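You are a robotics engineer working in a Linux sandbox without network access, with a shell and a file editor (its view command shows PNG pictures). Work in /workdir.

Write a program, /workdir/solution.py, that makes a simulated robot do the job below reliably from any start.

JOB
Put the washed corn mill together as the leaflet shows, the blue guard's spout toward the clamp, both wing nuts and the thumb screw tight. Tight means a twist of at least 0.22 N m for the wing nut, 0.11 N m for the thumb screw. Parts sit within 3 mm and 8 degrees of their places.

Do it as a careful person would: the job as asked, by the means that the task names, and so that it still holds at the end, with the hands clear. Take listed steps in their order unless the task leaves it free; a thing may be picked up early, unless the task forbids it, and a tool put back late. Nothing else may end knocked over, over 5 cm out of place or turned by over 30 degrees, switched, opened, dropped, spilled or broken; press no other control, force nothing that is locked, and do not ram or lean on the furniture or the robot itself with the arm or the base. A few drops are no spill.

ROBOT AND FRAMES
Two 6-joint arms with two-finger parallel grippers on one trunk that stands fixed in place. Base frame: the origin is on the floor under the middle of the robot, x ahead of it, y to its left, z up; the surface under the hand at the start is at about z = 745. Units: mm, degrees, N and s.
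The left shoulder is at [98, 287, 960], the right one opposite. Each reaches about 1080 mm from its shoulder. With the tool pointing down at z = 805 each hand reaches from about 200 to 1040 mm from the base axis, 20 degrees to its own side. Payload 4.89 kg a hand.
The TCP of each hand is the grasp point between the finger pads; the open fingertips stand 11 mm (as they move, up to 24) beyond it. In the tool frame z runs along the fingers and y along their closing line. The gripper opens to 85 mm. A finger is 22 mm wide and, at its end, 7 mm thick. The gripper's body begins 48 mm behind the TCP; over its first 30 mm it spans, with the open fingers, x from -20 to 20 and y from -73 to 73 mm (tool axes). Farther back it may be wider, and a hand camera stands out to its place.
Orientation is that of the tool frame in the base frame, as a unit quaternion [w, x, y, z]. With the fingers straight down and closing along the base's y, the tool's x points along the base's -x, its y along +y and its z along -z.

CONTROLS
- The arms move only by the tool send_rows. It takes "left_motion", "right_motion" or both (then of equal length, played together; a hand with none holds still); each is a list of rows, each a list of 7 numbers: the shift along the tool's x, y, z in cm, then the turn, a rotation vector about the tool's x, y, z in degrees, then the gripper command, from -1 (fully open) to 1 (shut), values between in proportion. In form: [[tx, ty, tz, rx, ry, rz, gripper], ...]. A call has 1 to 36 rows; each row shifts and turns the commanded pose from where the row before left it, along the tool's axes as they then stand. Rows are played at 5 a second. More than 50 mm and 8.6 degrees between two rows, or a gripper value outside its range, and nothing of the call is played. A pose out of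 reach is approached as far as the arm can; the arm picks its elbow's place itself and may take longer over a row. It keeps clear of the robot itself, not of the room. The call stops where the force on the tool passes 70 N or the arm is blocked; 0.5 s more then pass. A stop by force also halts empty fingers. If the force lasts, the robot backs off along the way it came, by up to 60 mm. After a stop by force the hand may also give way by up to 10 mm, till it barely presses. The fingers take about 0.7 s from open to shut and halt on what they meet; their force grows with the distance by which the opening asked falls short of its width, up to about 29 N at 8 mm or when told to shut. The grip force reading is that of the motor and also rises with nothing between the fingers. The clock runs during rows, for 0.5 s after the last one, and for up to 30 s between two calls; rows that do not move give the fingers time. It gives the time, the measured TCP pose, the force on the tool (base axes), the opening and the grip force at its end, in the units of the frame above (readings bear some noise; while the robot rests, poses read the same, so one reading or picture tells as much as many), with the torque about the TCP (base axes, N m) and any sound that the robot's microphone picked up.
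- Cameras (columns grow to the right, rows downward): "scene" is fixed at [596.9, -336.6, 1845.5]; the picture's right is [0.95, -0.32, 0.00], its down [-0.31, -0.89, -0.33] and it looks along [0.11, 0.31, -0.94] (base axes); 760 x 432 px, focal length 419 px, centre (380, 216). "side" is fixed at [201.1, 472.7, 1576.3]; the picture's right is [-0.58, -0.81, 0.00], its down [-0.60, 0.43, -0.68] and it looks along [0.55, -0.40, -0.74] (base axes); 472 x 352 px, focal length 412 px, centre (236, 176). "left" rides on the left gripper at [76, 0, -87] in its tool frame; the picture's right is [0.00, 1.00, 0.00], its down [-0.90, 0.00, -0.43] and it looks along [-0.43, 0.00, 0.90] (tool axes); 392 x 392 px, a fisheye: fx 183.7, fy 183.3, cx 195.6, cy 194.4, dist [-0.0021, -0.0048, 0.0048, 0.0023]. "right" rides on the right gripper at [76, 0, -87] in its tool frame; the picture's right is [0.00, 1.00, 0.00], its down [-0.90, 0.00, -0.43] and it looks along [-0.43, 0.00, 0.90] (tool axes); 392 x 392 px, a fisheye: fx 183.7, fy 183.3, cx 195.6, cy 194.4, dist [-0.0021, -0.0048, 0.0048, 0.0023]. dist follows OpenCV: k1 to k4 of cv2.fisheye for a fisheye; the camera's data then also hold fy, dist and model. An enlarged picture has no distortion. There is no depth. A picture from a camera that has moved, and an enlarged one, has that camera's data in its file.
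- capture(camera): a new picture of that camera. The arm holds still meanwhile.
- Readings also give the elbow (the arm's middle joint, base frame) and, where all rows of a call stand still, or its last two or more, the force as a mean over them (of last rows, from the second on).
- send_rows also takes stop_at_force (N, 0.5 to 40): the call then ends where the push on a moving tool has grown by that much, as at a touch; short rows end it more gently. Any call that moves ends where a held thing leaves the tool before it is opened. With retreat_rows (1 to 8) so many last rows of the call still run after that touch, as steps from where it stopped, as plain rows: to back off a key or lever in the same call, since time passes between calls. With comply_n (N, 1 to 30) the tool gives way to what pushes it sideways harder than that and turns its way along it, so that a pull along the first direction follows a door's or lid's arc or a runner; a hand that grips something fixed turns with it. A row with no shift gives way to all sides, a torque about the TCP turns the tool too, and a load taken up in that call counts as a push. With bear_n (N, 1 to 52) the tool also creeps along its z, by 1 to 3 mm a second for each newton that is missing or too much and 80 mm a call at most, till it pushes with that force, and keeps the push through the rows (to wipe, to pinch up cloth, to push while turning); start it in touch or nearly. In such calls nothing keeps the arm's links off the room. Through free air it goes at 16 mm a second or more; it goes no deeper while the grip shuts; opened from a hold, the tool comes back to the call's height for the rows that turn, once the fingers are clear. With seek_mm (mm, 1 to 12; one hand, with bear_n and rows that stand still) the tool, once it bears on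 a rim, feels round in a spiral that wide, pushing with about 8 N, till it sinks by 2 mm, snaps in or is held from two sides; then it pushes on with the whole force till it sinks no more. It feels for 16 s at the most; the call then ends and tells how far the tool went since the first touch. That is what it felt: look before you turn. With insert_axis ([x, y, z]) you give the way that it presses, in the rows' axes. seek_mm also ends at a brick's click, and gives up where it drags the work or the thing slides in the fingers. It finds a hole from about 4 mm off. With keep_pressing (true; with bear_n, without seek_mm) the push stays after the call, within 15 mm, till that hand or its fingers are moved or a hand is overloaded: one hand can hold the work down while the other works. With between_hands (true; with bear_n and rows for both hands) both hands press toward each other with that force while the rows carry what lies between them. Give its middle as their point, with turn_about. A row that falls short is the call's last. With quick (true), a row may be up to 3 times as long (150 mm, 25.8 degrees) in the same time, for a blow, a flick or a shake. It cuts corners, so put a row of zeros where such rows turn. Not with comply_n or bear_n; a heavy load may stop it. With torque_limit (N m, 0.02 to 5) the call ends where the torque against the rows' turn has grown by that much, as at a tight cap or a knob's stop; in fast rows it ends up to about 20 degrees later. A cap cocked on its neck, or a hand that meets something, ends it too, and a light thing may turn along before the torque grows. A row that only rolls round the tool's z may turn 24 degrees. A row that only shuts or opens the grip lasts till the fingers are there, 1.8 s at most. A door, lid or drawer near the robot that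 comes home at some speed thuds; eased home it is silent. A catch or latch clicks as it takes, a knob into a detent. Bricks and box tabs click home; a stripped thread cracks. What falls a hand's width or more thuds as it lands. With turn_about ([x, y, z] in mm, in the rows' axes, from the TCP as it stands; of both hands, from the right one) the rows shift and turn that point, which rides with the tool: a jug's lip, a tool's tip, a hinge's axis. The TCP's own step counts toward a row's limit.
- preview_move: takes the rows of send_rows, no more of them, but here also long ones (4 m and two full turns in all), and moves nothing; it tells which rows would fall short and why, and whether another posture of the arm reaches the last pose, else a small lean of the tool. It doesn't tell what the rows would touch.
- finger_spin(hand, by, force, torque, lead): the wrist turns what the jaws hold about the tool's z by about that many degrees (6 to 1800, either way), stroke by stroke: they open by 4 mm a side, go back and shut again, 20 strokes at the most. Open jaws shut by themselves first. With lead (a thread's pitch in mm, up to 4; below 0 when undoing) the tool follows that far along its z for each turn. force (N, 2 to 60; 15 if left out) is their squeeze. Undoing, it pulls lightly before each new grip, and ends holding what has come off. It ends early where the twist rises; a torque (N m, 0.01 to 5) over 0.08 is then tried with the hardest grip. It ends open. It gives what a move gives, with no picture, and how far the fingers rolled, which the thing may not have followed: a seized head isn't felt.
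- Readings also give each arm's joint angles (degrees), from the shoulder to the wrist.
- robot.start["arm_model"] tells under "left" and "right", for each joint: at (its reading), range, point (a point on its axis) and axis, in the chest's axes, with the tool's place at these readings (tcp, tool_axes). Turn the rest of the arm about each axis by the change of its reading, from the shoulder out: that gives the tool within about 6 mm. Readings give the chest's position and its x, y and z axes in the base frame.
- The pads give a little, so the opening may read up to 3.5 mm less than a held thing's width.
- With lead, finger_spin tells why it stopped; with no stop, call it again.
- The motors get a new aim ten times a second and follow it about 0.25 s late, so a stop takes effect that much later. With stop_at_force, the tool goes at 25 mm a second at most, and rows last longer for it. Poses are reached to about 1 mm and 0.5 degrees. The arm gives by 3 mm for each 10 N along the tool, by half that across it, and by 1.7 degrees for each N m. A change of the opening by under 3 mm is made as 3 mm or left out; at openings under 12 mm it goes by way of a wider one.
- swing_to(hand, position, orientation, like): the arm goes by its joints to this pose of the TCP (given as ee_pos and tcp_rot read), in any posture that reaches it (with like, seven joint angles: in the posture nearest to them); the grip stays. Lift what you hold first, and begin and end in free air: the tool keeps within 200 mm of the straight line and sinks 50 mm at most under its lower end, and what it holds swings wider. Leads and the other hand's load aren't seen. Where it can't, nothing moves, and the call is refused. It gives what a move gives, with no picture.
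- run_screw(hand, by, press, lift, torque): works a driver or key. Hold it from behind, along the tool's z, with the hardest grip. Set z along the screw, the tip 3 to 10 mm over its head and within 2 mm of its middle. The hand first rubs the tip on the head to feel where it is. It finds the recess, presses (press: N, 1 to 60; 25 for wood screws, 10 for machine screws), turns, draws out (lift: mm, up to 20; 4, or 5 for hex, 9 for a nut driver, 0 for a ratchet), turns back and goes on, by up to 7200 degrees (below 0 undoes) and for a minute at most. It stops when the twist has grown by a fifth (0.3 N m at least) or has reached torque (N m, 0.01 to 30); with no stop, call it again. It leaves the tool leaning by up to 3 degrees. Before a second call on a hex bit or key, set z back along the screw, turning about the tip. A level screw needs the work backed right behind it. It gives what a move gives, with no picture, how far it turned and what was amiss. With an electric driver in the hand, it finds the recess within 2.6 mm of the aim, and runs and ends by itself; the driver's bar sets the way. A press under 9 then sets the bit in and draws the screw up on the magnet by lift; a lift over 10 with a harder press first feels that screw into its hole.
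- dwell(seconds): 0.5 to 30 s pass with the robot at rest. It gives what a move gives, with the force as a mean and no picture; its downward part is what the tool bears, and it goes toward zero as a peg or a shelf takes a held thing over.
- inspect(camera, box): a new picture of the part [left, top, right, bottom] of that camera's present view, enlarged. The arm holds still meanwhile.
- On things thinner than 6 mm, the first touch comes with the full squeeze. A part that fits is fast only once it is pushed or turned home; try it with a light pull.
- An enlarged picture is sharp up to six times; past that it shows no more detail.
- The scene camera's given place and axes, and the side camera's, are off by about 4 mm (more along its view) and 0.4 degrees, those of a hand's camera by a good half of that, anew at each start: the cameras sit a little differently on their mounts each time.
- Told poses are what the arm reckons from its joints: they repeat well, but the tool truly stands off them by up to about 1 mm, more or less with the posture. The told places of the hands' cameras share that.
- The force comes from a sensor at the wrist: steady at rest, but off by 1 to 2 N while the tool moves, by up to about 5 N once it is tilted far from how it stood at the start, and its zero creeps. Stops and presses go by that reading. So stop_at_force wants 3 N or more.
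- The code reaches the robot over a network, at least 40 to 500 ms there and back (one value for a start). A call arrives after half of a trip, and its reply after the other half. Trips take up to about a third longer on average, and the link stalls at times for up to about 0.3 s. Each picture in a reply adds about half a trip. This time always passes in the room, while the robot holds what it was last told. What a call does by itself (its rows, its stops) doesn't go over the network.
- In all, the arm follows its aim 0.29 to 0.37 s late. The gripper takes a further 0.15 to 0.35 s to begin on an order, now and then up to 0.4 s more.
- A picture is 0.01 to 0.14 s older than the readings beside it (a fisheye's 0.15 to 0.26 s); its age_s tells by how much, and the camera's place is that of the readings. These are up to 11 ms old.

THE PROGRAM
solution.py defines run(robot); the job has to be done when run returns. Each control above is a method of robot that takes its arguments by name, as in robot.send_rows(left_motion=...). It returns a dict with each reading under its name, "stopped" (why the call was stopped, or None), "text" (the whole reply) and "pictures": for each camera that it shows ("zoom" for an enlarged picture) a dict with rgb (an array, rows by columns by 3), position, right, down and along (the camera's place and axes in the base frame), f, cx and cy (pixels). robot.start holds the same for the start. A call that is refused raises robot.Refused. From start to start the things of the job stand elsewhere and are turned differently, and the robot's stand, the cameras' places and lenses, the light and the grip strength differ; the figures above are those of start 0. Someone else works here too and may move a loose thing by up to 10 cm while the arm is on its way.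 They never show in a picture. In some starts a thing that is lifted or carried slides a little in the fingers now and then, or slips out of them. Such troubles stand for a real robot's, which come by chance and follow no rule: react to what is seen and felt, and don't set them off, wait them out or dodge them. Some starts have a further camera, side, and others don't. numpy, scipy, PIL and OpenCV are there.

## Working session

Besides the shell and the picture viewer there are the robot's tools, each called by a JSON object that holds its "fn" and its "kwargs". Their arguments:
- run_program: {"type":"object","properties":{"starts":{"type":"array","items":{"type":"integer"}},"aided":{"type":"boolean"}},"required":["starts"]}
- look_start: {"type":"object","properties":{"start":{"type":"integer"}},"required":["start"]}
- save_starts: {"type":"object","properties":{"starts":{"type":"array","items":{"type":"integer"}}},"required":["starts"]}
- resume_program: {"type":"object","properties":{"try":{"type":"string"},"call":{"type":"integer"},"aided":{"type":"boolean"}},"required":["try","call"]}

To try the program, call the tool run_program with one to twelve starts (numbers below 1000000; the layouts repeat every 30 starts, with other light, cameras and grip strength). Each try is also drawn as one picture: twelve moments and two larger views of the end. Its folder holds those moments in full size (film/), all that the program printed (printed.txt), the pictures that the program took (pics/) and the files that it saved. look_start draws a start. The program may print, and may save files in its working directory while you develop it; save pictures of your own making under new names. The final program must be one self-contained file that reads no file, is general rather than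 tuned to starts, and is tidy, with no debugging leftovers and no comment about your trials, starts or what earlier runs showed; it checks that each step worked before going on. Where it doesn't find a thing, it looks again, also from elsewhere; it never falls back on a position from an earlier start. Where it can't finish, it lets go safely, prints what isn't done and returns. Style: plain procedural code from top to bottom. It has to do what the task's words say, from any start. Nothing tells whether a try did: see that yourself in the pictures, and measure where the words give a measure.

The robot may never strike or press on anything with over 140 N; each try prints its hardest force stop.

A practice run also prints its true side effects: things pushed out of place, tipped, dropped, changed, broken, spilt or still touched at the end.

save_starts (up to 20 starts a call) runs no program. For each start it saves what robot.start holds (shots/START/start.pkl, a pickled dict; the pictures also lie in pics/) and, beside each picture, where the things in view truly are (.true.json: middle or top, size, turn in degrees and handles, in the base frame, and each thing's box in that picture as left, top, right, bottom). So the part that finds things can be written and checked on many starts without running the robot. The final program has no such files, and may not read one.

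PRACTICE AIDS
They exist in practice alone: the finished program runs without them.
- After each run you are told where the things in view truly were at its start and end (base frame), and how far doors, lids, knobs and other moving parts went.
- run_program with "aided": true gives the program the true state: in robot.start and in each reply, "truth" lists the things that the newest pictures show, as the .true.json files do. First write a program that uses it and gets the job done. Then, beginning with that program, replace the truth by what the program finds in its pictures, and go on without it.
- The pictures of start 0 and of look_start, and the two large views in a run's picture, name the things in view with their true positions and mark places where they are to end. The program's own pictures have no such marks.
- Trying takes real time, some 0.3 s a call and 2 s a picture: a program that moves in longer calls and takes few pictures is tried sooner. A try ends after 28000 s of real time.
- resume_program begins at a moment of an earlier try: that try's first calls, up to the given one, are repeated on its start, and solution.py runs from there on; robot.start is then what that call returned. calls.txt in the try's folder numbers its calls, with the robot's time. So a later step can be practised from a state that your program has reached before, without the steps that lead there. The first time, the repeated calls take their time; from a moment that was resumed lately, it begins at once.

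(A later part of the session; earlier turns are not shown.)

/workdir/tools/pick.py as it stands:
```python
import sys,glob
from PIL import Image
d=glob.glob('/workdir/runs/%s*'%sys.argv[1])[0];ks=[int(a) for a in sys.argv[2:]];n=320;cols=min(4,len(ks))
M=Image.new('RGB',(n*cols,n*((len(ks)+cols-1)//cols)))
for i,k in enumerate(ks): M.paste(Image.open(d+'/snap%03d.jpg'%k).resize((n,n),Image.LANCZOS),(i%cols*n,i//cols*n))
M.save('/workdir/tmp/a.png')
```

```bash
cd /workdir; cat src/20_parts*; cat src/65_move*
```

```text
# ---------------------------------------------------------------- the parts (mm; z is up as fitted)

UPRIGHT, ALONG_X, ON_EDGE = np.eye(4), turn(Y, 90), turn(X, 90)
STUDS = (78.0, -78.0)
ANY_WAY = None


def body_solids():
    """The barrel's axis is z, the hopper socket points along x and the clamp the other way."""
    half = [(34 * np.cos(a), 34 * np.sin(a)) for a in np.linspace(-1.153, 1.153, 18)]
    half += [(11, 83.6), (9.5, 87.1), (6, 88.6), (-6, 88.6), (-9.5, 87.1), (-11, 83.6)]
    level = shift(z=55) @ ALONG_X
    return [lathe([(0, 0), (24, 0), (24, 5.7), (15.5, 9.7), (15.5, 22), (21.5, 27), (21.5, 77), (0, 77)]),
            slab(half + [(-x, -y) for x, y in half], 77, 85),
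            lathe([(15.8, 55), (19, 84), (19, 85, 6), (19, 89, 6), (15.8, 89)]),
            rod(18.9, 20, 57.8, level, 13.7),
            lathe([(0, -20), (13, -20), (13, -63.5), (18, -81.5), (0, -81.5)], level),
            box(-91.2, -81.5, -34, 34, 0, 80.5), box(-140.8, -91.2, -13, 13, 0, 11),
            box(-140.8, -131.6, -13, 13, 11, 68.4),
            lathe([(0, -154), (4, -154), (4, -111), (11, -111), (11, -108), (0, -108)], level),
            rod(2.5, -26, 26, shift(-149.5, 0, 55) @ ON_EDGE),
            *[lathe([(0, 85), (3.9, 85), (3.9, 143), (2.9, 144), (0, 144)], shift(y=y)) for y in STUDS]]


def auger_solids():
    return [lathe([(0, 0), (4.9, 0), (5.9, 2), (5.9, 24.7), (13.9, 24.7), (13.9, 27.7), (9, 27.7),
                   (9, 82.8), (6, 83.8), (6, 91.4), (5.7, 91.4, 4), (5.7, 107.3, 4), (5.5, 107.3),
                   (5.5, 131), (4, 134), (0, 134)]),
            coil(11.2, 3.6, 29.7, 81.3, 3.61)]


def ring_burr_solids():
    return [lathe([(19.5, 0, 6), (27, 0), (27, 8.4), (19.5, 8.4, 6)]),
            *[box(23, 27, -0.75, 0.75, 7, 8.9, turn(Z, a)) for a in range(0, 360, 10)]]


def yoke_solids():
    under, over = [(67, 0), (28.5, 0), (20.4, 35.9), (10, 38.4)], [(67, 7.1), (35.4, 7.1), (25.4, 45.7), (10, 48.9)]
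    bar = [[(a, -7.6, b), (a, 7.6, b), (c, 7.6, d), (c, -7.6, d)] for (a, b), (c, d) in zip(under, over)]
    bar = np.array([[(67, 0, 0)] * 4, *bar, [(10, 0, 38.4)] * 4], float)
    return [rod(11.7, 36.9, 50.5, bore=3.9), *[carry(turn(Z, a), bar) for a in (90, -90)],
            *[rod(11.85, 0, 9.3, shift(y=y), 4.4) for y in STUDS]]


def wing_nut_solids():
    wing = [(7.5, 2.3), (14.1, 4.1), (19.8, 15.2), (18, 20.2), (12, 20.7), (7.5, 10.8)]
    return [rod(8.5, 0, 10.1, bore=4.2), *[slab(wing, -1.75, 1.75, turn(Z, a) @ ON_EDGE) for a in (0, 180)]]


def thumb_screw_solids():
    head = [(3.5, 23.6), (15.6, 32.9), (15.6, 41.7), (14.1, 44.6), (11.4, 46.3)]
    return [lathe([(0, 0), (2.7, 0), (3.7, 1), (3.7, 18.5), (8, 18.5), (8, 23.6), (0, 23.6)]),
            slab(head + [(-x, z) for x, z in head[::-1]], -2.15, 2.15, ON_EDGE)]


def hopper_solids():
    return [lathe([(12.2, 0), (12.4, 0), (13.4, 2), (13.4, 25.6), (17.9, 25.6), (17.9, 45), (43.2, 95.7),
                   (41.1, 95.7), (14.9, 45)])]


def pinch(z, width, depths, headings=ANY_WAY, slope=0, x=0, cost=0):
    """A place to pinch a part: the width there, how far the tips may reach past it, and the closing line."""
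    return (x, 0, z), width, depths, headings, slope, cost


def kind(solids, step, colour, fold, lies, pinches, rests=(0,), rights=0, hinges=ANY_WAY, two_sided=False, mistakes=()):
    """A kind of part.

    fold: how many turns about z fit alike (24 for a round part). lies: the attitudes in which it may be found.
    rests: the tilts at which it may be set down, tipped about lines with the headings hinges; it falls upright
    from as far as rights. mistakes: turns that hardly change its looks."""
    return dict(model=make_model(solids, step), colour=colour, fold=fold, lies=lies, pinches=pinches,
                rests=rests, rights=rights, hinges=hinges, two_sided=two_sided, mistakes=mistakes)


def tipped(*degrees, axis=X):
    """Attitudes of a part that is tipped by these angles."""
    return list(turn(axis, degrees))


KINDS = {
    "body": kind(body_solids(), 1.0, "steel", 1, [UPRIGHT], [pinch(55, 26, (14, 10), (90,), x=-56)]),
    "hopper": kind(hopper_solids(), 1.0, "blue", 24, tipped(90, 72, 180), [pinch(36.5, 35.8, (12, 8))], (72,)),
    "yoke": kind(yoke_solids(), 1.0, "steel", 2, tipped(0, 90, axis=Y),
                 [pinch(44, 23.4, (6, 3), (0,)), pinch(44, 26.5, (8,), (0,), 22, cost=3),
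                  pinch(43.7, 13.6, (9, 6), (0,), 90, cost=2)], (0, 22, 95), 22, (90,)),
    "auger": kind(auger_solids(), 0.8, "steel", 24, [UPRIGHT, *ALONG_X @ turn(Z, np.arange(3) * 120)],
                  [pinch(100, 11.4, (9, 6, 4), (0, 90)), pinch(100, 13.5, (9, 6, 4), (-12, 12, 78, 102), cost=0.4),
                   pinch(100, 14.5, (6, 4), (-22, 22, 68, 112), cost=1), pinch(100, 15, (9, 6), (45, 135), cost=4),
                   pinch(55, 29.6, (7, 4), cost=2)], (90,),
                  mistakes=tipped(60, 120, 180, 240, 300, axis=Z)),
    "guard": kind([rod(30.35, 0, 21.6, bore=28.3), box(-51.9, -30.5, -11.75, 11.75, 0, 18.5)], 0.6, "blue", 1,
                  [UPRIGHT], [pinch(11, 60.7, (7, 4), (60, 75, 90, 105, 120)),
                              pinch(10, 23.5, (6, 3), (90,), x=-42, cost=2)], (0, 30, 58), 58, (90,),
                  mistakes=tipped(180)),
    "hub burr": kind([lathe([(6.5, 0.85, 4), (27, 0.85), (27, 5.9), (13, 10), (12.95, 19), (6.5, 19, 4)])], 0.6,
                     "steel", 4, tipped(0, 137, 180), [pinch(14.5, 26, (3.5, 2)), pinch(3.5, 54, (8, 5, 2), cost=3)],
                     (0, 35, 62), 62),
    "ring burr": kind(ring_burr_solids(), 0.6, "steel", 6, [UPRIGHT], [pinch(4.5, 47, (3, 2, 0.5), (0, 60, 120))],
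                      (0, 35, 72), 72, (0, 60, 120), mistakes=tipped(180)),
    "thumb screw": kind(thumb_screw_solids(), 0.6, "steel", 2, tipped(0, 106, 76),
                        [pinch(37, 4.3, (8, 4), (90,)), pinch(37, 31.2, (4, 2.5, 1.5), (0,), cost=1),
                         pinch(6, 7.4, (6, 4), cost=3)],
                        (104,), 0, (0,)),
    "wing nut": kind(wing_nut_solids(), 0.6, "steel", 2, tipped(0, 90, 120, 180),
                     [pinch(5, 17, (3, 2), (90,)), pinch(5, 17, (3, 2), (72, 108), cost=1),
                      pinch(15, 39.6, (6, 2), (0,), cost=2), pinch(10, 20, (7, 3), (0,), 90, cost=6)],
                     (0, 32, 122), 32, (0,)),
    "cup": kind([lathe([(0, 7), (6.1, 7), (6.1, 0), (12.45, 0), (12.45, 11.3), (7.5, 12.4), (0, 13)])], 0.6, "steel",
                24, tipped(0, 90, 180), [pinch(5.5, 25, (6, 3.5, 2)), pinch(3, 25, (2,), cost=1)], (0, 45, 90), 45),
    "sleeve": kind([rod(8.9, 0.3, 29.7, bore=4.4)], 0.6, "brass", 24, tipped(0, 90),
                   [pinch(15, 18, (6, 3, 0))], (0, 90), two_sided=True),
    "thrust ring": kind([rod(13.7, 0, 5.9, bore=6.1)], 0.6, "brass", 24, tipped(0, 90),
                        [pinch(3, 27.4, (6, 2, 1, 0))], (0, 55), 55, two_sided=True),
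    "spring": kind([lathe([(8.4, 1.8), (9.4, 0.8), (9.9, 0.8), (10.9, 1.8), (10.9, 11.8), (9.9, 12.8), (9.4, 12.8),
                           (8.4, 11.8)])], 0.6, "green", 24, tipped(0, 90), [pinch(7, 22, (5, 3))], (0, 40), 40,
                   two_sided=True),
    "washer": kind([rod(11, 0.4, 3.5, bore=4.4)], 0.6, "red", 24, [UPRIGHT, shift(z=10)],
                   [pinch(2, 22, (5, 1.2, 0.6))], (0, 55), 55, two_sided=True),
}
PAIRS = ("wing nut", "sleeve", "washer")


def step(part, mate, seat, focus, radius, lead, drop=0, guided=0, push=5):
    """A step of the leaflet: a part goes to its seat, a pose in the frame of its mate.

    focus, radius: the piece of the mate by which the part is aimed. lead: how far before its seat
    the part is clear of all else. drop: how far before its seat it is let go. guided: from how far
    it finds its own way if it sticks. push: the force (N) at which it counts as stuck."""
    return dict(part=part, mate=mate, seat=seat, focus=focus, radius=radius, lead=lead, drop=drop,
                guided=guided, push=push)


STEPS = [step("auger", "body", shift(z=3), (0, 0, 87), 40, 88, 7, guided=40, push=10),
         step("ring burr", "body", shift(z=85), (0, 0, 87), 40, 54),
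         step("hub burr", "auger", shift(z=90.5), (0, 0, 112), 28, 44, guided=9),
         step("guard", "body", shift(z=85), (0, 0, 87), 50, 54),
         step("thrust ring", "auger", shift(z=110), (0, 0, 122), 20, 25, guided=12),
         step("spring", "auger", shift(z=116), (0, 0, 125), 18, 19),
         step("cup", "auger", shift(z=129.5), (0, 0, 130), 15, 5),
         *[step("sleeve", "body", shift(0, y, 85), (0, y, 130), 22, 60, 20, guided=48) for y in STUDS],
         step("yoke", "body", shift(z=115), (0, 0, 130), 90, 30, guided=12),
         *[step("washer", "body", shift(0, y, 124.5), (0, y, 134), 18, 20, 6, guided=13) for y in STUDS],
         *[step("wing nut", "body", shift(0, y, 137), (0, y, 136), 18, 7) for y in STUDS],
         step("thumb screw", "yoke", shift(z=40), (0, 0, 44), 25, 10.5),
         step("hopper", "body", shift(33, 0, 55.5) @ ALONG_X, (57, 0, 55), 30, 25, guided=8)]

# home: height in the body when tight. tips: the finger tips' height above that. wide: their opening between strokes.
THREADS = {"wing nut": dict(home=128.5, tips=4, width=17, wide=48, twist=0.33),
           "thumb screw": dict(home=148, tips=34, width=4.3, wide=42, twist=0.17)}
PITCH = 1.25

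# Colours as log(red / green) and log(blue / green), less those of the mat.
PALETTE = {"mat": (0, 0), "wood": (-0.21, -0.22), "steel": (-0.33, 0.04), "blue": (-0.33, 0.4),
           "brass": (-0.14, -0.55), "green": (-0.6, -0.24), "red": (0.17, -0.02)}

PAD = make_model([slab([(11, -37.5), *[(7 + 4 * np.cos(a), 4 * np.sin(a) - 4) for a in np.radians(np.arange(5) * 22.5)],
                        *[(-7 - 4 * np.sin(a), 4 * np.cos(a) - 4) for a in np.radians(np.arange(5) * 22.5)],
                        (-11, -37.5)], -6.8, 0, ON_EDGE)], 0.6)

# The bench's frame lies in the middle of the mat's top, x away from the robot.
MAT_HALF, MAT_THICK = np.array([150, 430]), 9
TABLE_TOP = 745
MAT = make_model([box(-150, 150, -430, 430, -MAT_THICK, 0)], 6)
# The stands and pegs on the mat, the tray beside it and the leaflet are only there to be kept clear of.
FIXTURES = make_model([lathe([(7, 0), (20, 0, 4), (20, 24, 4), (7, 24)], shift(100, -210)),
                       lathe([(4.5, 0), (15, 0, 4), (15, 14, 4), (4.5, 14)], shift(100, -280)),
                       *[rod(3.5, 0, 14, shift(-110, y)) for y in (330, 390)],
                       *[rod(6.5, 0, 10, shift(-110, y)) for y in (210, 270)],
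                       box(-106, -64, -210, -202, 0, 29), box(-106, -98, -210, -202, 29, 39),
                       box(-72, -64, -210, -202, 29, 39), box(-122, -110, -290, -280, 0, 10),
                       box(-60, -48, -290, -280, 0, 10)], 1.0)
TRAY = make_model([box(20, 335, -720, -462, -MAT_THICK, 75)], 6)
LEAFLET = make_model([box(0, 3, -210, 210, 0, 297, turn(Y, 29.5))], 4)
# ---------------------------------------------------------------- picking up and setting down


def attitudes_at_rest(thing):
    """The attitudes in which a thing may be set down."""
    hinges = thing["hinges"]
    if hinges is ANY_WAY and thing["hand"]:
        hinges = [heading(thing["grip"][1, :3])]
    elif hinges is ANY_WAY:
        hinges = level_line(thing) + np.arange(0, 180, 180 if 20 < tilt_of(thing["pose"]) < 160 else 60)
    tilts = {sign * tilt for tilt in thing["rests"] for sign in (1, -1)}
    return [turn(X, tilt) @ turn(Z, -hinge) for tilt in tilts for hinge in hinges[:None if tilt else 1]]


def landing(thing, T):
    """How a thing comes to lie that is let go at a pose."""
    points = carry(T, thing["model"]["hull"])
    rights = tilt_of(T) < thing["rights"] + 1
    return about(points[np.argmin(points[:, 2])], swing(T[:3, 2], Z)) @ T if rights else T


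def free_rests(thing, attitudes):
    """Poses in which a thing could be set down on the mat, well clear of the rest."""
    points, model = obstacles([thing]), thing["model"]
    grid = np.mgrid[-120:121:20, -400:401:20].reshape(2, -1).T
    spots = carry(STATE["bench"], np.c_[grid, np.zeros(len(grid))])
    merit = (np.minimum(KDTree(points[:, :2]).query(spots[:, :2])[0], 110)
             + np.minimum((MAT_HALF - np.abs(grid)).min(1), 60)
             + 0.5 * np.minimum(np.max([slack(hand, pose(spots + 30 * Z) @ DOWN) for hand in HANDS], 0), 40)
             - 0.06 * np.linalg.norm(spots - middle_of(thing), axis=1))
    rests = []
    for _ in range(3):
        spot = spots[np.argmax(merit)]
        merit[np.linalg.norm(spots - spot, axis=1) < 110] = -np.inf
        for attitude in attitudes:
            T = attitude @ pose(-model["middle"])
            T = shift(z=-carry(T, model["hull"])[:, 2].min()) @ T
            rests += list(pose(spot) @ turn(Z, np.arange(0, 360, 30)) @ T)
    tree = KDTree(points)
    return np.array([T for T in rests if tree.query(carry(T, model["rough"]))[0].min() > 15
                     and floor_under(carry(T, model["rough"])).min() >= STATE["bench"][2, 3]]).reshape(-1, 4, 4)


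def plan_relay(thing, onward, hands, attitudes=None):
    """A move that sets the thing down so that onward(thing) finds a better way from there."""
    rests, best = free_rests(thing, attitudes or attitudes_at_rest(thing)), None
    rights = tilt_of(rests) < thing["rights"] + 1
    costs = tilt_of(rests) / 20 + 4 * ~rights
    for _ in range(6):
        plan = plan_move(thing, rests, costs, 25 * Z, hands, fall=8) if len(rests) else None
        if plan is None:
            break
        lying = dict(thing, pose=landing(thing, plan["goal"]), hand=None, pieces=[thing])
        after = onward(lying, hands=tuple(HANDS))
        if after is None and rights.any():
            after = plan_move(lying, rests[rights], 20, 25 * Z, fall=8)
        plan["cost"] += 80 if after is None else 2 * after["cost"]
        if best is None or plan["cost"] < best["cost"]:
            best = plan
        if after is not None and after["cost"] < EASY:
            break
        apart = np.linalg.norm(carry(rests - plan["goal"], thing["model"]["middle"]), axis=1)
        costs[(apart < 30) & (angle(rests[:, :3, 2], plan["goal"][:3, 2]) < 40)] += 3
    return best


def recognise(thing, views):
    """The thing's pose near where it is thought to be, or one that looks much alike; and the share seen."""
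    model, middle, found = thing["model"], thing["model"]["middle"], []
    for other in [UPRIGHT, *thing["mistakes"]]:
        guess = dict(thing, pose=thing["pose"] @ about(middle, other), pieces=pieces_of(thing))
        T, share = track(guess, views, CLOSING_IN[1:], 2.5)
        if thing["fold"] < 24 and thing["name"] != "body":
            T, share = track(dict(guess, pose=twirl(guess, T, views)), views, CLOSING_IN[2:])
        length = agreement(model, T, covered(views, guess))[0]
        found.append((length * (1 - 0.25 / max(share, 0.05)) * (0.9 if found else 1), T, share))
        trace("option", thing, T, length, share)
    return max(found, key=lambda option: option[0])[1:]


def locate(thing, hand, facing=None):
    """Measures how a thing lies now, and searches for it if it isn't where it was."""
    for attempt in range(5):
        views = look_at(hand, thing, 2, facing)
        T, share = recognise(thing, views)
        trace("locate", thing, views, T, share)
        if len(views) > 1 and share > max(0.47 - 0.05 * attempt, SEEN):
            thing.update({"pose": grounded(thing, T, views), "not at": []})
            return
        if attempt > 1:
            thing["not at"] = thing["not at"] + [middle_of(thing)]
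        if not search(thing):
            break
        if reach_over(hand, middle_of(thing)) < 5:
            hand, facing = nearer_hand(middle_of(thing)), None
    raise RuntimeError(f"the {thing['name']} could not be found")


def in_hand(thing):
    """Measures how a held thing sits in the fingers; tells whether it could.

    One picture shows depth poorly. So the first, taken before the lift, only centres the thing,
    and the later ones show by how much it has slid since."""
    hand, model = thing["hand"], thing["model"]
    views = covered([picture(hand, middle_of(thing), 2 * model["radius"] + 25)], thing)
    tool = tool_of(hand)
    motions = np.kron(np.eye(2), tool[:3, :3])

    def fit(T, free=motions):
        T = refine(model, T, views, CLOSING_IN, free)
        return (*agreement(model, T, views), T)

    if thing["shown"] is None:
        T = refine(model, thing["pose"], views, CLOSING_IN, motions[:, [0, 1, 3, 5]])
        _, thing["share"], shown = fit(T)
        trace("held", thing, views, T, shown, thing["share"])
        thing.update(pose=T, grip=inv(tool) @ T, shown=inv(tool) @ shown)
        return thing["share"] > SEEN
    before = tool @ thing["shown"]
    fits = [fit(before, motions[:, [0, 1, 2, 4]]), fit(before)]
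    if fits[1][0] < 1.1 * fits[0][0]:
        fits.pop()  # sliding along the pads is the likelier way to move
    if fits[-1][1] < max(0.75 * thing["share"], SEEN):
        pads = tool @ shift(z=finger_tip(thing["width"]) - 6)
        moves = [*turn(Y, range(-90, 91, 6)), *turn(X, range(-24, 25, 8)),
                 *[shift(x, 0, z) for x in range(-9, 10, 3) for z in (-4, 0, 4, 8)]]
        starts = [pads @ M @ inv(pads) @ before for M in moves]
        starts += [before @ turn(Z, a) for a in range(15, 360, 15) if thing["name"] == "auger"]
        starts.sort(key=lambda T: -agreement(model, T, views, 1.0)[0])
        fits += [fit(T) for T in starts[:6]]
    _, share, T = max(fits, key=lambda result: result[0])
    marks = model["middle"] + model["radius"] * np.array([Z, -Z, X * (thing["fold"] < 24)])
    slid = np.linalg.norm(carry(T, marks) - carry(before, marks), axis=1).max() > 1.5
    trace("slid", thing, views, before, T, share, slid)
    sure = share > max(0.62 * thing["share"], SEEN)
    if slid and sure:
        T = T @ inv(before) @ thing["pose"]
        thing.update(pose=T, shown=inv(tool) @ T @ inv(thing["grip"]) @ thing["shown"], grip=inv(tool) @ T)
    return sure


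def let_go(hand, width):
    """Opens the fingers and draws them back."""
    if held_by(hand):
        held_by(hand)["hand"] = None
    set_fingers(hand, width)
    glide(hand, STATE["aim"][hand] @ shift(z=-BACK_OFF))


def pick(thing, plan, lift):
    """Pinches a thing and lifts it; tells whether it is in the hand."""
    hand = plan["hand"]
    thing["tried"].append(thing["pose"] @ plan["hold"])
    set_fingers(hand, plan["wide"])
    if not travel(hand, thing["pose"] @ plan["hold"] @ shift(z=-BACK_OFF)):
        return False
    if not centre(hand, thing):
        return False
    grasp = thing["pose"] @ plan["hold"]
    spare = headroom(grasp, plan["width"])
    low = shift(z=-spare - 0.3) @ grasp if spare < 2.5 else grasp  # the tips brush the mat beside a flat thing
    if glide(hand, low @ shift(z=-20)) and glide(hand, low, 5, stop_at_force=12):
        set_fingers(hand, 0)
        off = (inv(grasp) @ tool_of(hand))[:3, 3]
        trace("shut", hand, off, plan["width"])
        if -4.5 < opening_of(hand) - plan["width"] < 6 and opening_of(hand) > SHUT:
            grip = shift(-off[0], 0, -off[2]) @ inv(plan["hold"])
            thing.update(hand=hand, width=plan["width"], grip=grip, pose=tool_of(hand) @ grip, shown=None)
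            if in_hand(thing):
                if glide(hand, pose(lift) @ STATE["aim"][hand], 20) and thing["hand"]:
                    return True
    let_go(hand, plan["wide"])
    return False


def lower(thing, level, width):
    """Lowers a held thing till it touches, or till the hand is at a level, and lets go."""
    hand = thing["hand"]
    goal = shift(z=level - STATE["aim"][hand][2, 3]) @ STATE["aim"][hand]
    if glide(hand, shift(z=6) @ goal, 4, stop_at_force=8):
        glide(hand, shift(z=-0.5) @ goal, 2, stop_at_force=8)
    thing.update(hand=None, pose=landing(thing, thing["pose"]))
    set_fingers(hand, width)
    aside = pose(-25 * unit(goal[:3, 2] * [1, 1, 0])) @ STATE["aim"][hand]
    if abs(goal[2, 1]) > 0.5 and room(hand, aside, obstacles([thing])) > 0:
        glide(hand, aside, 3)  # a finger under the thing has to come out level, or it would lift it
    let_go(hand, width)


def set_down(thing, onward=lambda thing, hands: dict(cost=0)):
    """Sets a held thing down on the mat, if may be so that onward(thing) finds a good way from there."""
    hand = thing["hand"]
    for attitudes in (None, [pose(rot=thing["pose"][:3, :3])]):
        plan = thing["hand"] and plan_relay(thing, onward, None, attitudes)
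        trace("plan", thing, plan)
        if plan:
            goal = plan["above"] @ plan["goal"] @ inv(thing["grip"])
            if travel(hand, shift(z=min(thing["model"]["radius"] + 10, 50)) @ goal):
                lower(thing, goal[2, 3], plan["wide_there"])
    if thing["hand"]:
        points = placed(thing, "rough")
        lower(thing, STATE["aim"][hand][2, 3] - np.min(points[:, 2] - floor_under(points)), thing["width"] + 10)


def plan_nudge(thing):
    """A hand, and the poses at which its shut fingers begin and end a push toward free space; or None."""
    others, own, middle = obstacles([thing], middle_of(thing)), placed(thing, "hull"), middle_of(thing)
    tree, rough = KDTree(others[:, :2]), placed(thing, "rough")
    leans = [UPRIGHT, *[turn(axis, a) for a in (30, -30, 55, -55) for axis in (Y, X)]]

    def freedom(way):
        there = rough + NUDGE * way
        floor = floor_under(there[:, None] + 20 * np.array([X, Y, -X, -Y]))
        blocked = floor_under(there).max() > floor_under(rough).max()
        return min(tree.query(there[:, :2])[0].min(), 70) - 25 * (np.ptp(floor) > 0) - 100 * blocked

    for way in sorted(turn(Z, range(0, 360, 30))[:, :3, 0], key=freedom, reverse=True)[:6]:
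        behind = middle - (np.max((middle - own) @ way) + 15) * way
        for lean, roll, hand in product(leans, (90, -90, 0, 180), HANDS):
            A = pose(behind) @ turn(Z, heading(way) + roll) @ lean @ DOWN @ shift(z=-finger_tip(0))
            stroke = np.array([pose(s * way) @ A for s in np.linspace(0, NUDGE + 8, 6)])
            stroke = shift(z=1.5 - min(headroom(T, 0) for T in stroke)) @ stroke
            ends = stroke[[0, -1]] @ shift(z=-BACK_OFF)
            if (slack(hand, np.r_[stroke, ends]).min() > 0 and clearance(hand, stroke[2], 0, own) < -1
                    and all(clearance(hand, T, 0, own) > 1 for T in (stroke[0], ends[0]))
                    and all(clearance(hand, T, 0, others) > 2 for T in np.r_[stroke, ends])):
                return hand, stroke[0], stroke[-1]
    return None


def nudge(thing):
    """Pushes a thing that can't be pinched where it lies a little way off."""
    plan = plan_nudge(thing)
    trace("nudge", thing["name"], plan and plan[2][:3, 3] - plan[1][:3, 3])
    if plan is not None:
        hand, begin, end = plan
        set_fingers(hand, 0)
        if travel(hand, begin @ shift(z=-BACK_OFF)):
            if glide(hand, begin, 5, stop_at_force=8):
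                glide(hand, end, 4, stop_at_force=10)
                moved = (STATE["aim"][hand] - begin)[:3, 3]
                thing["pose"] = pose(moved - 8 * unit(moved)) @ thing["pose"]
            let_go(hand, 0)


def fetch(thing, onward):
    """Gets a thing into a hand, setting it down on the way if need be, till onward(thing) has a plan."""
    def choose(hands):
        return onward(thing, hands=hands) or plan_relay(thing, onward, hands)

    if thing["pose"] is None and not search(thing):
        raise RuntimeError(f"the {thing['name']} could not be found")
    for _ in range(16):
        if not thing["hand"]:
            first = choose(tuple(HANDS))
            hand = nearer_hand(middle_of(thing)) if first is None else first["hand"]
            locate(thing, hand, None if first is None else thing["pose"] @ first["hold"])
            plan = choose((hand,) if first else tuple(HANDS))
            trace("plan", thing, plan)
            if first is None and plan is None:
                make_room(thing)
            if plan is None or not pick(thing, plan, way_out(thing)):
                continue
        plan = onward(thing, hands=None) if in_hand(thing) else None
        if plan is not None:
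            return plan
        set_down(thing, onward)
    raise RuntimeError(f"no hold was found on the {thing['name']}")
```

```bash
cd /workdir; cat src/70_steps*; cat src/80_run*; cat src/75_threads*; cat src/68_body*
```

```text
# ---------------------------------------------------------------- fitting a part

# Tries for a part that lands on a rim: mm along the line of sight, across it, and round the part's edge.
PROBES = [(0, 0, 0), (-1.5, 0, 0), (1.5, 0, 0), (0, 0, 1.5), (0, 0, -1.5), (-0.5, 1.4, 0), (-0.5, -1.4, 0), (-3, 0, 0),
          (3, 0, 0), (1, 1.4, 0), (1, -1.4, 0), (0, 0, 4), (0, 0, -4), (-4.5, 0, 0), (4.5, 0, 0)]
PLAIN = 0.42  # the share of its edges that shows a part among those of the mill


def seat_of(step):
    return named(step["mate"])["pose"] @ step["seat"]


def pivoted(thing, grip):
    """Whether a held thing has turned much in the fingers since it had this grip."""
    return angle(thing["grip"][:3, :3].T, grip[:3, :3].T)[2 * (thing["fold"] == 24):].max() > 8


def bring(thing, step):
    """Brings a part to just before its seat; gives the plan, or None."""
    def onward(part, hands):
        fits = dict(thing, fold=24) if thing["name"] in THREADS else thing
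        way = (step["lead"] - step["drop"] + 12) * seat_of(step)[:3, 2]
        return plan_move(part, alike(fits, seat_of(step) @ shift(z=step["drop"])), 0, way, hands)

    for _ in range(3):
        plan = fetch(thing, onward)
        grip, plan["variant"] = thing["grip"], inv(seat_of(step) @ shift(z=step["drop"])) @ plan["goal"]
        if not travel(plan["hand"], seat_of(step) @ shift(z=step["lead"] + 12) @ plan["variant"] @ inv(grip)):
            return None
        if in_hand(thing) and not pivoted(thing, grip):
            return plan
    return None


def insert(thing, step, plan, seat):
    """Slides a held part onto its seat, feeling for the way in; tells whether it got there."""
    hand, grip, clear = plan["hand"], thing["grip"], shift(z=step["lead"] + 3)
    along = unit(carry(inv(seat), (tool_of(hand) @ STATE["lens"][hand])[:3, 3]) * [1, 1, 0])
    keyed, enough = thing["fold"] < 24 and thing["name"] not in THREADS, max(step["drop"] + 3, step["guided"])
    for k, (ahead, aside, around) in enumerate(p for p in PROBES if keyed or not p[2]):
        if k % 4 == 1 and (not in_hand(thing) or pivoted(thing, grip)):
            return False
        place = seat @ pose(ahead * along + aside * np.cross(Z, along))
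        hold = turn(Z, np.degrees(around / thing["model"]["radius"])) @ plan["variant"] @ inv(thing["grip"])
        if not glide(hand, place @ clear @ hold):
            return False
        trim(hand)
        glide(hand, place @ shift(z=step["drop"] or -1.5) @ hold, 1.6, stop_at_force=step["push"])
        height = carry(inv(seat) @ thing["pose"] @ inv(plan["variant"]), (0, 0, 0))[2]
        trace("probe", hand, k, height)
        if not thing["hand"] or height < enough:
            return bool(thing["hand"])
        enough = max(enough, height - 0.7 * step["lead"])  # that far below the rim, it is in
        glide(hand, pose((step["lead"] + 3 - height) * seat[:3, 2]) @ STATE["aim"][hand], 10)
    return False


def seated(thing, seat, hand):
    """Looks how a part has come to lie; tells whether that is on its seat, a pose in the body's frame."""
    body, middle = named("body"), thing["model"]["middle"]
    thing.update(pose=body["pose"] @ seat, seat=None)
    part = patch(thing, (0, 0, 112), 28) if thing["name"] == "auger" else dict(thing, pieces=[thing])
    views = look_at(hand, part, 2, tool_of(hand), spare=55)
    if len(views) < 2:
        return False
    T = refine(body["model"], body["pose"], covered(views, body), CLOSING_IN, SLIDING)
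    length, share = agreement(body["model"], T, covered(views, body))
    trace("mill", body, T, length, share)
    if length > 150 and share > PLAIN:
        place_mill(T)
    seat, hidden = body["pose"] @ seat, covered(views, part)
    starts = [seat @ shift(z=z) @ turn(Z, a) for z in range(0, 43, 3) for a in range(-36, 49, 12)]
    starts.sort(key=lambda T: -agreement(part["model"], T, hidden, 1.0)[0])
    fits = [track(dict(part, pose=T), views) for T in (seat, twirl(part, seat, views), *starts[:2])]
    if max(share for _, share in fits) < PLAIN:
        fits += [track(dict(part, pose=seat @ shift(z=z) @ about(middle, turn(axis, 20))), views, off=8)
                 for z in (6, 20) for axis in (X, Y, -X, -Y)]
    T, share = max(fits, key=lambda result: result[1])
    trace("check", part, views, T, share, inv(seat) @ T)
    if share < PLAIN:
        search(thing)
        return False
    thing["pose"], off = T, inv(seat) @ T
    if (abs(off[2, 3]) > 2.8 or np.linalg.norm(off[:2, 3]) > 3.5 or tilt_of(off) > 7.5
            or thing["fold"] == 1 and abs(heading(off[:3, 0])) > 5):
        return False
    thing["seat"] = inv(body["pose"]) @ seat @ turn(Z, heading(off[:3, 0]))
    place_mill(body["pose"])
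    return True


def press_hopper(hand):
    """Pushes the hopper's rim with the sides of the fingers till its shoulder meets the socket."""
    body = named("body")["pose"]
    poses = body @ shift(150, 0, 50) @ turn(Z, [0, 180]) @ DOWN @ shift(z=-finger_tip(70))
    before = poses[np.argmax(slack(hand, poses))]
    set_fingers(hand, 70)
    if travel(hand, shift(z=60) @ before):
        if glide(hand, before, 5, stop_at_force=6):
            glide(hand, pose(-12.5 * body[:3, 0]) @ before, 0.8, stop_at_force=13)
            glide(hand, before, 2)
        glide(hand, shift(z=60) @ STATE["aim"][hand])


def fit(thing, step):
    """Puts a part on its seat, and makes sure that it is there."""
    blind = False
    for _ in range(6):
        plan = bring(thing, step)
        mate = patch(named(step["mate"]), step["focus"], step["radius"])
        aimed_well = plan is not None and (sight(plan["hand"], mate, step["radius"] > 25) or blind)
        if aimed_well and thing["hand"] and insert(thing, step, plan, mate["pose"] @ step["seat"]):
            let_go(plan["hand"], plan["wide_there"])
            if thing["name"] == "hopper":
                press_hopper(plan["hand"])
        elif thing["hand"]:
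            set_down(thing)
            locate_mill()
            blind = plan is not None and not aimed_well
            continue
        elif np.linalg.norm((middle_of(thing) - seat_of(step)[:3, 3])[:2]) > 70:
            continue
        seat = inv(named("body")["pose"]) @ seat_of(step) @ (UPRIGHT if plan is None else plan["variant"])
        if seated(thing, seat, nearer_hand(middle_of(thing)) if plan is None else plan["hand"]):
            return
    raise RuntimeError(f"the {thing['name']} would not go on")
# ---------------------------------------------------------------- the job


def begin(robot):
    """Sets up what is known before anything has been seen: only that a bench stands ahead."""
    start = robot.start
    STATE.clear()
    STATE.update(robot=robot, now=start, pads={}, parked=set(), grip=dict.fromkeys(HANDS, -1.0),
                 mount=dict.fromkeys([*HANDS, "scene"], np.eye(4)), fisheye=start["pictures"])
    STATE["mat colour"] = {}
    STATE["aim"] = {hand: tool_of(hand) for hand in HANDS}
    STATE["lens"] = {hand: inv(tool_of(hand)) @ make_view(start["pictures"][hand], hand)["told"] for hand in HANDS}
    STATE["things"] = [{**kind, "name": name, "pose": None, "hand": None, "seat": None, "not at": [], "tried": []}
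                       for name, kind in KINDS.items() for _ in range(2 if name in PAIRS else 1)]
    ahead = shift(850, 0, TABLE_TOP + MAT_THICK)
    furnish(ahead, ahead @ shift(250), TALLEST)


def do_step(step):
    """Does one step of the leaflet."""
    stand_mill(6 if step is STEPS[0] else 0)
    thing = next(t for t in STATE["things"] if t["name"] == step["part"] and t["seat"] is None)
    if thing["name"] in THREADS:
        fasten(thing, step)
    else:
        fit(thing, step)


def stand_clear():
    """Sets down whatever is still held, and takes both hands off the bench."""
    for hand in HANDS:
        if held_by(hand):
            set_down(held_by(hand))
    for hand in HANDS:
        if held_by(hand) is None:
            park(hand)


def run(robot):
    """Does the job, or as much of it as can be done."""
    begin(robot)
    steps = list(STEPS)
    try:
        survey()
        while steps:
            do_step(steps[0])
            print("Fitted:", steps.pop(0)["part"])
    except (RuntimeError, robot.Refused) as trouble:
        print(f"Stopped: {trouble}. Not done:", ", ".join(step["part"] for step in steps))
    stand_clear()
# ---------------------------------------------------------------- tightening


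def roll(hand, degrees, step, sink=0.0, **options):
    """Turns the tool about its axis while it sinks along it."""
    share = np.linspace(0, 1, int(abs(degrees) / step) + 2)[1:]
    return play(hand, list(STATE["aim"][hand] @ turn(Z, degrees * share) @ pose(sink * share[:, None] * Z)), **options)


def twist_of(hand):
    """The torque on a wrist about the vertical; above 0 where a thread resists."""
    return STATE["now"][hand + "_wrist_torque"][2]


def run_down(hand, thread, strokes):
    """Turns what stands between the fingers by half turns; tells whether it came tight.

    It is pressed lightly at first, and turned slowly near the end, in small steps once it resists."""
    level, idle = STATE["aim"][hand][2, 3], [twist_of(hand)]
    for stroke in range(strokes + 6):
        set_fingers(hand, 0)
        if abs(opening_of(hand) - thread["width"]) > 3.5:
            trace("missed", opening_of(hand))
            return False
        twists, wary = [0], 0
        for _ in range(50):
            left = joints(hand, STATE["aim"][hand])[5] + 90
            if left < (-60 if wary > 0 else 1):
                break
            if wary > 0:
                free = roll(hand, 3, 4)
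            elif stroke < strokes - 4:
                free = roll(hand, left, 23, PITCH / 2 + 1, torque_limit=0.15)
            else:
                free = roll(hand, left, 6, PITCH / 2, torque_limit=0.13)
            twists.append(twist_of(hand) - np.median(idle))
            wary = 4 if not free or twists[-1] > 0.09 else wary - 1
            if min(twists[-2:]) > thread["twist"]:
                trace("tight", stroke, strokes, np.array(twists), np.median(idle))
                return True
        trace("stroke", hand, stroke, twists)
        set_fingers(hand, thread["wide"])
        roll(hand, -180, 23, STATE["aim"][hand][2, 3] - level)
        idle.append(twist_of(hand))
    return False


def tighten(thing, home):
    """Takes a nut or screw from above and runs it down to its home, a pose in the body's frame."""
    thread = THREADS[thing["name"]]
    rise = (inv(named("body")["pose"] @ home) @ thing["pose"])[2, 3]

    def grasp_poses():
        height = (named("body")["pose"] @ home)[2, 3] + thread["tips"] + finger_tip(thread["width"])
        return shift(*thing["pose"][:2, 3], height) @ turn(Z, heading(thing["pose"][:3, 0]) + np.array([0, 180])) @ DOWN

    hand = max(HANDS, key=lambda hand: reach_over(hand, grasp_poses()[0, :3, 3] + BACK_OFF * Z))
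    k = np.argmin(np.abs(joints(hand, grasp_poses())[:, 5] - 20))
    set_fingers(hand, thread["wide"])
    tight = False
    if travel(hand, shift(z=BACK_OFF) @ grasp_poses()[k]):
        if centre(hand, thing) and glide(hand, grasp_poses()[k], 5, stop_at_force=8):
            tight = run_down(hand, thread, max(int(2 * rise / PITCH), 0))
        let_go(hand, thread["wide"])
    else:
        locate_mill()
    yaw = heading((inv(named("body")["pose"]) @ tool_of(hand))[:3, 0])
    return seated(thing, home @ turn(Z, yaw), hand) and tight


def fasten(thing, step):
    """Puts a nut or screw on its thread and makes it tight."""
    for attempt in range(4):
        home = inv(named("body")["pose"]) @ seat_of(step)
        home = shift(*home[:2, 3], THREADS[thing["name"]]["home"])
        if attempt == 0 or np.linalg.norm((middle_of(thing) - seat_of(step)[:3, 3])[:2]) > 5:
            fit(thing, step)
        if tighten(thing, home):
            return
    raise RuntimeError(f"the {thing['name']} would not come tight")
# ---------------------------------------------------------------- standing the body where it can be worked on

HOPPER_ROOM = skin_of([box(60, 190, -50, 50, 10, 220)], 20)


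def reach_over(hand, points):
    """Joint slack of a hand that points straight down at points."""
    return slack(hand, pose(points) @ turn(Z, heading(points - shoulder(hand))) @ DOWN)


def least_gap(tree, poses, points):
    """For each pose, how near (up to 100) the points come to those of the tree."""
    return tree.query(carry(poses, points), distance_upper_bound=100)[0].min(-1).clip(0, 100)


def workable(poses, spare):
    """Which poses of the body let the hands turn its nuts and screw, and leave room for the hopper."""
    feet = carry(inv(STATE["bench"]) @ poses, [(0, 0, 0), (-86, 30, 0), (-86, -30, 0), (-135, 0, 0)])
    good = np.all(np.abs(feet[..., :2]) < MAT_HALF - [[22], [-2], [-2], [-4]] - spare / 2, (1, 2))
    for hand, spots in (("left", [(0, y, z) for y in STUDS for z in (140, 200)]),
                        ("right", [(0, 0, 240), (110, 0, 70)])):
        good &= reach_over(hand, carry(poses, spots)).min(1) > spare
    fixed = KDTree(obstacles(STATE["things"]))
    good[good] = least_gap(fixed, poses[good], HOPPER_ROOM) > 14 + spare / 2
    return good


def whole_mill():
    """The body with all that is fitted to it, as one thing."""
    body, fitted = named("body"), [thing for thing in STATE["things"] if thing["seat"] is not None]
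    clouds = {key: np.concatenate([body["model"][key], *[carry(t["seat"], t["model"][key]) for t in fitted]])
              for key in ("hull", "rough")}
    return dict(body, pieces=[body, *fitted], model=dict(body["model"], **clouds))


def place_mill(T):
    """Notes a new pose of the body, and of all that is fitted to it."""
    named("body")["pose"] = T
    for thing in STATE["things"]:
        if thing["seat"] is not None:
            thing["pose"] = T @ thing["seat"]


def locate_mill():
    """Measures anew where the mill stands."""
    body = named("body")
    locate(body, nearer_hand(middle_of(body)))
    place_mill(body["pose"])


def plan_mill(mill, parts):
    """A short clear way, as low as may be, to a workable pose away from some points: the plan, and the height."""
    x, y, yaw = np.mgrid[-120:61:15, -200:201:20, 0:360:15].reshape(3, -1)
    goals = STATE["bench"] @ pose(np.c_[x, y, 0 * x]) @ turn(Z, yaw)
    goals = goals[workable(goals, 14)]
    others, points = KDTree(obstacles(pieces_of(mill))), thin(mill["model"]["rough"], 12)
    beside = least_gap(KDTree(parts * [1, 1, 0]), shift(z=-STATE["bench"][2, 3]) @ goals, thin(points * [1, 1, 0], 12))
    marks = [(0, 0, 0), (-140, 0, 0)]
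    far = np.linalg.norm(carry(goals, marks) - carry(mill["pose"], marks), axis=-1).sum(1)
    gaps = least_gap(others, goals, points)
    off_middle = carry(inv(STATE["bench"]), goals[:, :3, 3])[:, 0]
    costs = far / 200 + 30 / (gaps + 1) + 90 / (beside + 5) + (off_middle / 120) ** 2
    order = np.argsort(costs)
    order = order[gaps[order] > 12]
    needed = min(least_gap(others, mill["pose"], points) - 2, 12)
    for height in (0, 25, 50, 100):
        ways = ((k, shift(z=height) @ straight(mill["pose"], goals[k], 12)) for k in order[:400])
        clear = list(islice((k for k, way in ways if least_gap(others, way, points).min() > needed), 12))
        plan = plan_move(mill, goals[clear], costs[clear], 12 * Z, slant=20) if clear else None
        if plan is not None:
            return plan, height
    return None, 0


def shift_mill(parts):
    """Moves the mill, just off the mat, to a better place away from the points parts; tells whether there is one."""
    body = named("body")
    plan, height = plan_mill(whole_mill(), parts)
    trace("plan", body, plan)
    if plan is not None:
        hand = plan["hand"]
        if pick(body, plan, (height + 10) * Z):
            goal = plan["goal"] @ inv(body["grip"])
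            if glide(hand, shift(z=height + 10) @ goal, 20) and body["hand"]:
                glide(hand, goal, 8)
            let_go(hand, plan["wide_there"])
        place_mill(body["pose"])
        locate_mill()
    return plan is not None


def stand_mill(spare):
    """Shifts the mill if it stands out of reach or with its socket blocked."""
    body = named("body")
    for _ in range(5):
        if workable(body["pose"][None], spare)[0] or not shift_mill(obstacles([body, *STATE["furniture"]])):
            return


def make_room(thing):
    """Frees a thing that can't be pinched where it lies: the mill is drawn away, or the thing is pushed."""
    own = placed(thing, "rough")
    beside = cdist(own[:, :2], placed(whole_mill(), "rough")[:, :2]).min() < 40
    if not (beside and own[:, 2].min() < STATE["bench"][2, 3] + 8 and shift_mill(own)):
        nudge(thing)
```

```bash
cd /workdir; ./py tools/pick.py 043_start32 49 50 51 52 56 57 58; grep -n "cup" runs/043_start32/log.txt | head -40 | cut -c1-200
```

```text
5:body 99/0 | hoppe 99/91 | yoke 99/0 | auger 99/90 | guard 99/0 | hub b 99/0 | ring  99/0 | thumb 99/104 | wing  99/0 | wing  99/0 | cup 99/0 | sleev 99/0 | sleev 99/0 | thrus 99/0 | sprin 99/0 | was
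85: 540.6 locate  cup [1003.8  -393.44  746.08] yaw 20.9 tilt 0.0 moved [-0.4  -0.51  0.77] [ 0.   0.  24.2] share 0.71 2 snap 49
86: 540.6 plan    cup right pick [ 998.86 -392.39  771.77] yaw 167.7 tilt 165.0 place [750.46 -53.08 912.27] yaw -164.8 tilt 165.0 wide 47 47 cost 3.0
87: 544.2 centre  cup  moved [ 0.32 -0.31  0.13] [0. 0. 0.] share 0.75 1 snap 51
102: 615.4 plan    cup right pick [746.4 -54.4 918.2] yaw -166.9 tilt 165.2 place [ 730.2  -192.98  778.84] yaw -150.4 tilt 165.0 wide 85 47 cost 3.5
103: 623.8 plan    cup None
105: 637.7 locate  cup [ 734.68 -188.81  754.79] yaw 66.0 tilt 0.0 moved [-0.74  0.1   0.17] [  0.    0.  -10.8] share 0.65 2 snap 56
106: 637.7 plan    cup right pick [ 734.83 -188.77  780.01] yaw 175.6 tilt 180.0 place [754.99 -51.58 911.51] yaw -165.0 tilt 180.0 wide 47 47 cost 1.1
107: 642.4 centre  cup  moved [ 0.03 -0.96  0.02] [0. 0. 0.] share 0.73 1 snap 58
123: 711.9 plan    cup right pick [751.1 -52.5 918.3] yaw -163.4 tilt 176.1 place [ 733.48 -189.38  778.61] yaw -179.9 tilt 176.1 wide 85 47 cost 1.5
124: 720.6 plan    cup None
126: 735.0 locate  cup [ 735.27 -189.51  755.08] yaw 46.0 tilt 0.0 moved [-0.25  0.22  0.13] [  0.    0.  -12.7] share 0.66 2 snap 64
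127: 735.0 plan    cup right pick [ 735.34 -189.32  780.01] yaw 159.6 tilt 180.0 place [755.31 -51.51 911.51] yaw -164.9 tilt 180.0 wide 47 47 cost 1.2
128: 740.2 centre  cup  moved [-0.   -1.01  0.07] [0. 0. 0.] share 0.67 1 snap 66
143: 810.8 plan    cup right pick [752.3 -54.  920.2] yaw -169.3 tilt 177.2 place [ 734.45 -190.72  779.7 ] yaw -180.0 tilt 177.4 wide 85 47 cost 0.7
144: 819.3 plan    cup None
146: 833.0 locate  cup [ 733.26 -189.82  754.89] yaw 43.3 tilt 0.0 moved [-0.59  0.26  0.73] [  0.    0.  -21.3] share 0.68 2 snap 71
147: 833.0 plan    cup right pick [ 733.26 -189.65  780.01] yaw -156.3 tilt 180.0 place [754.62 -51.95 911.51] yaw -149.9 tilt 180.0 wide 47 47 cost 1.3
148: 837.4 centre  cup  moved [ 0.01 -0.51 -0.04] [0. 0. 0.] share 0.71 1 snap 73
164: 906.5 plan    cup right pick [750.4 -54.7 916. ] yaw -152.1 tilt 176.2 place [ 733.15 -189.46  775.82] yaw -180.0 tilt 176.2 wide 85 47 cost 4.1
165: 915.1 plan    cup None
167: 929.1 locate  cup [ 734.94 -189.53  755.65] yaw 4.3 tilt 0.0 moved [-0.58  0.08 -0.47] [  0.    0.  -13.1] share 0.74 2 snap 79
168: 929.1 plan    cup right pick [ 735.23 -188.66  780.01] yaw -122.5 tilt 180.0 place [754.35 -51.81 911.51] yaw -149.9 tilt 180.0 wide 47 47 cost 1.4
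169: 933.0 centre  cup  moved [ 0.22 -0.53 -0.07] [0. 0. 0.] share 0.81 1 snap 81
185:1005.0 plan    cup right pick [750.5 -52.4 916. ] yaw -158.8 tilt 175.4 place [ 733.53 -188.98  776.29] yaw -179.9 tilt 175.8 wide 85 47 cost 4.0
186:1013.6 plan    cup None
188:1027.9 locate  cup [ 733.34 -188.99  754.81] yaw -37.4 tilt 0.0 moved [-0.24  0.29 -1.52] [ 0.   0.  28.9] share 0.72 2 snap 87
189:1027.9 plan    cup right pick [ 733.47 -188.52  780.01] yaw 147.8 tilt 180.0 place [754.7  -51.82 911.51] yaw -164.9 tilt 180.0 wide 47 47 cost 1.4
190:1033.9 centre  cup  moved [ 0.5  -1.24  0.22] [0. 0. 0.] share 0.74 1 snap 89
205:1104.6 plan    cup right pick [752.1 -53.9 920.5] yaw -168.4 tilt 177.4 place [ 734.86 -190.66  780.25] yaw -180.0 tilt 177.5 wide 85 47 cost 0.7
206:1113.1 plan    cup None
208:STOPPED RuntimeError('the cup would not go on')
```

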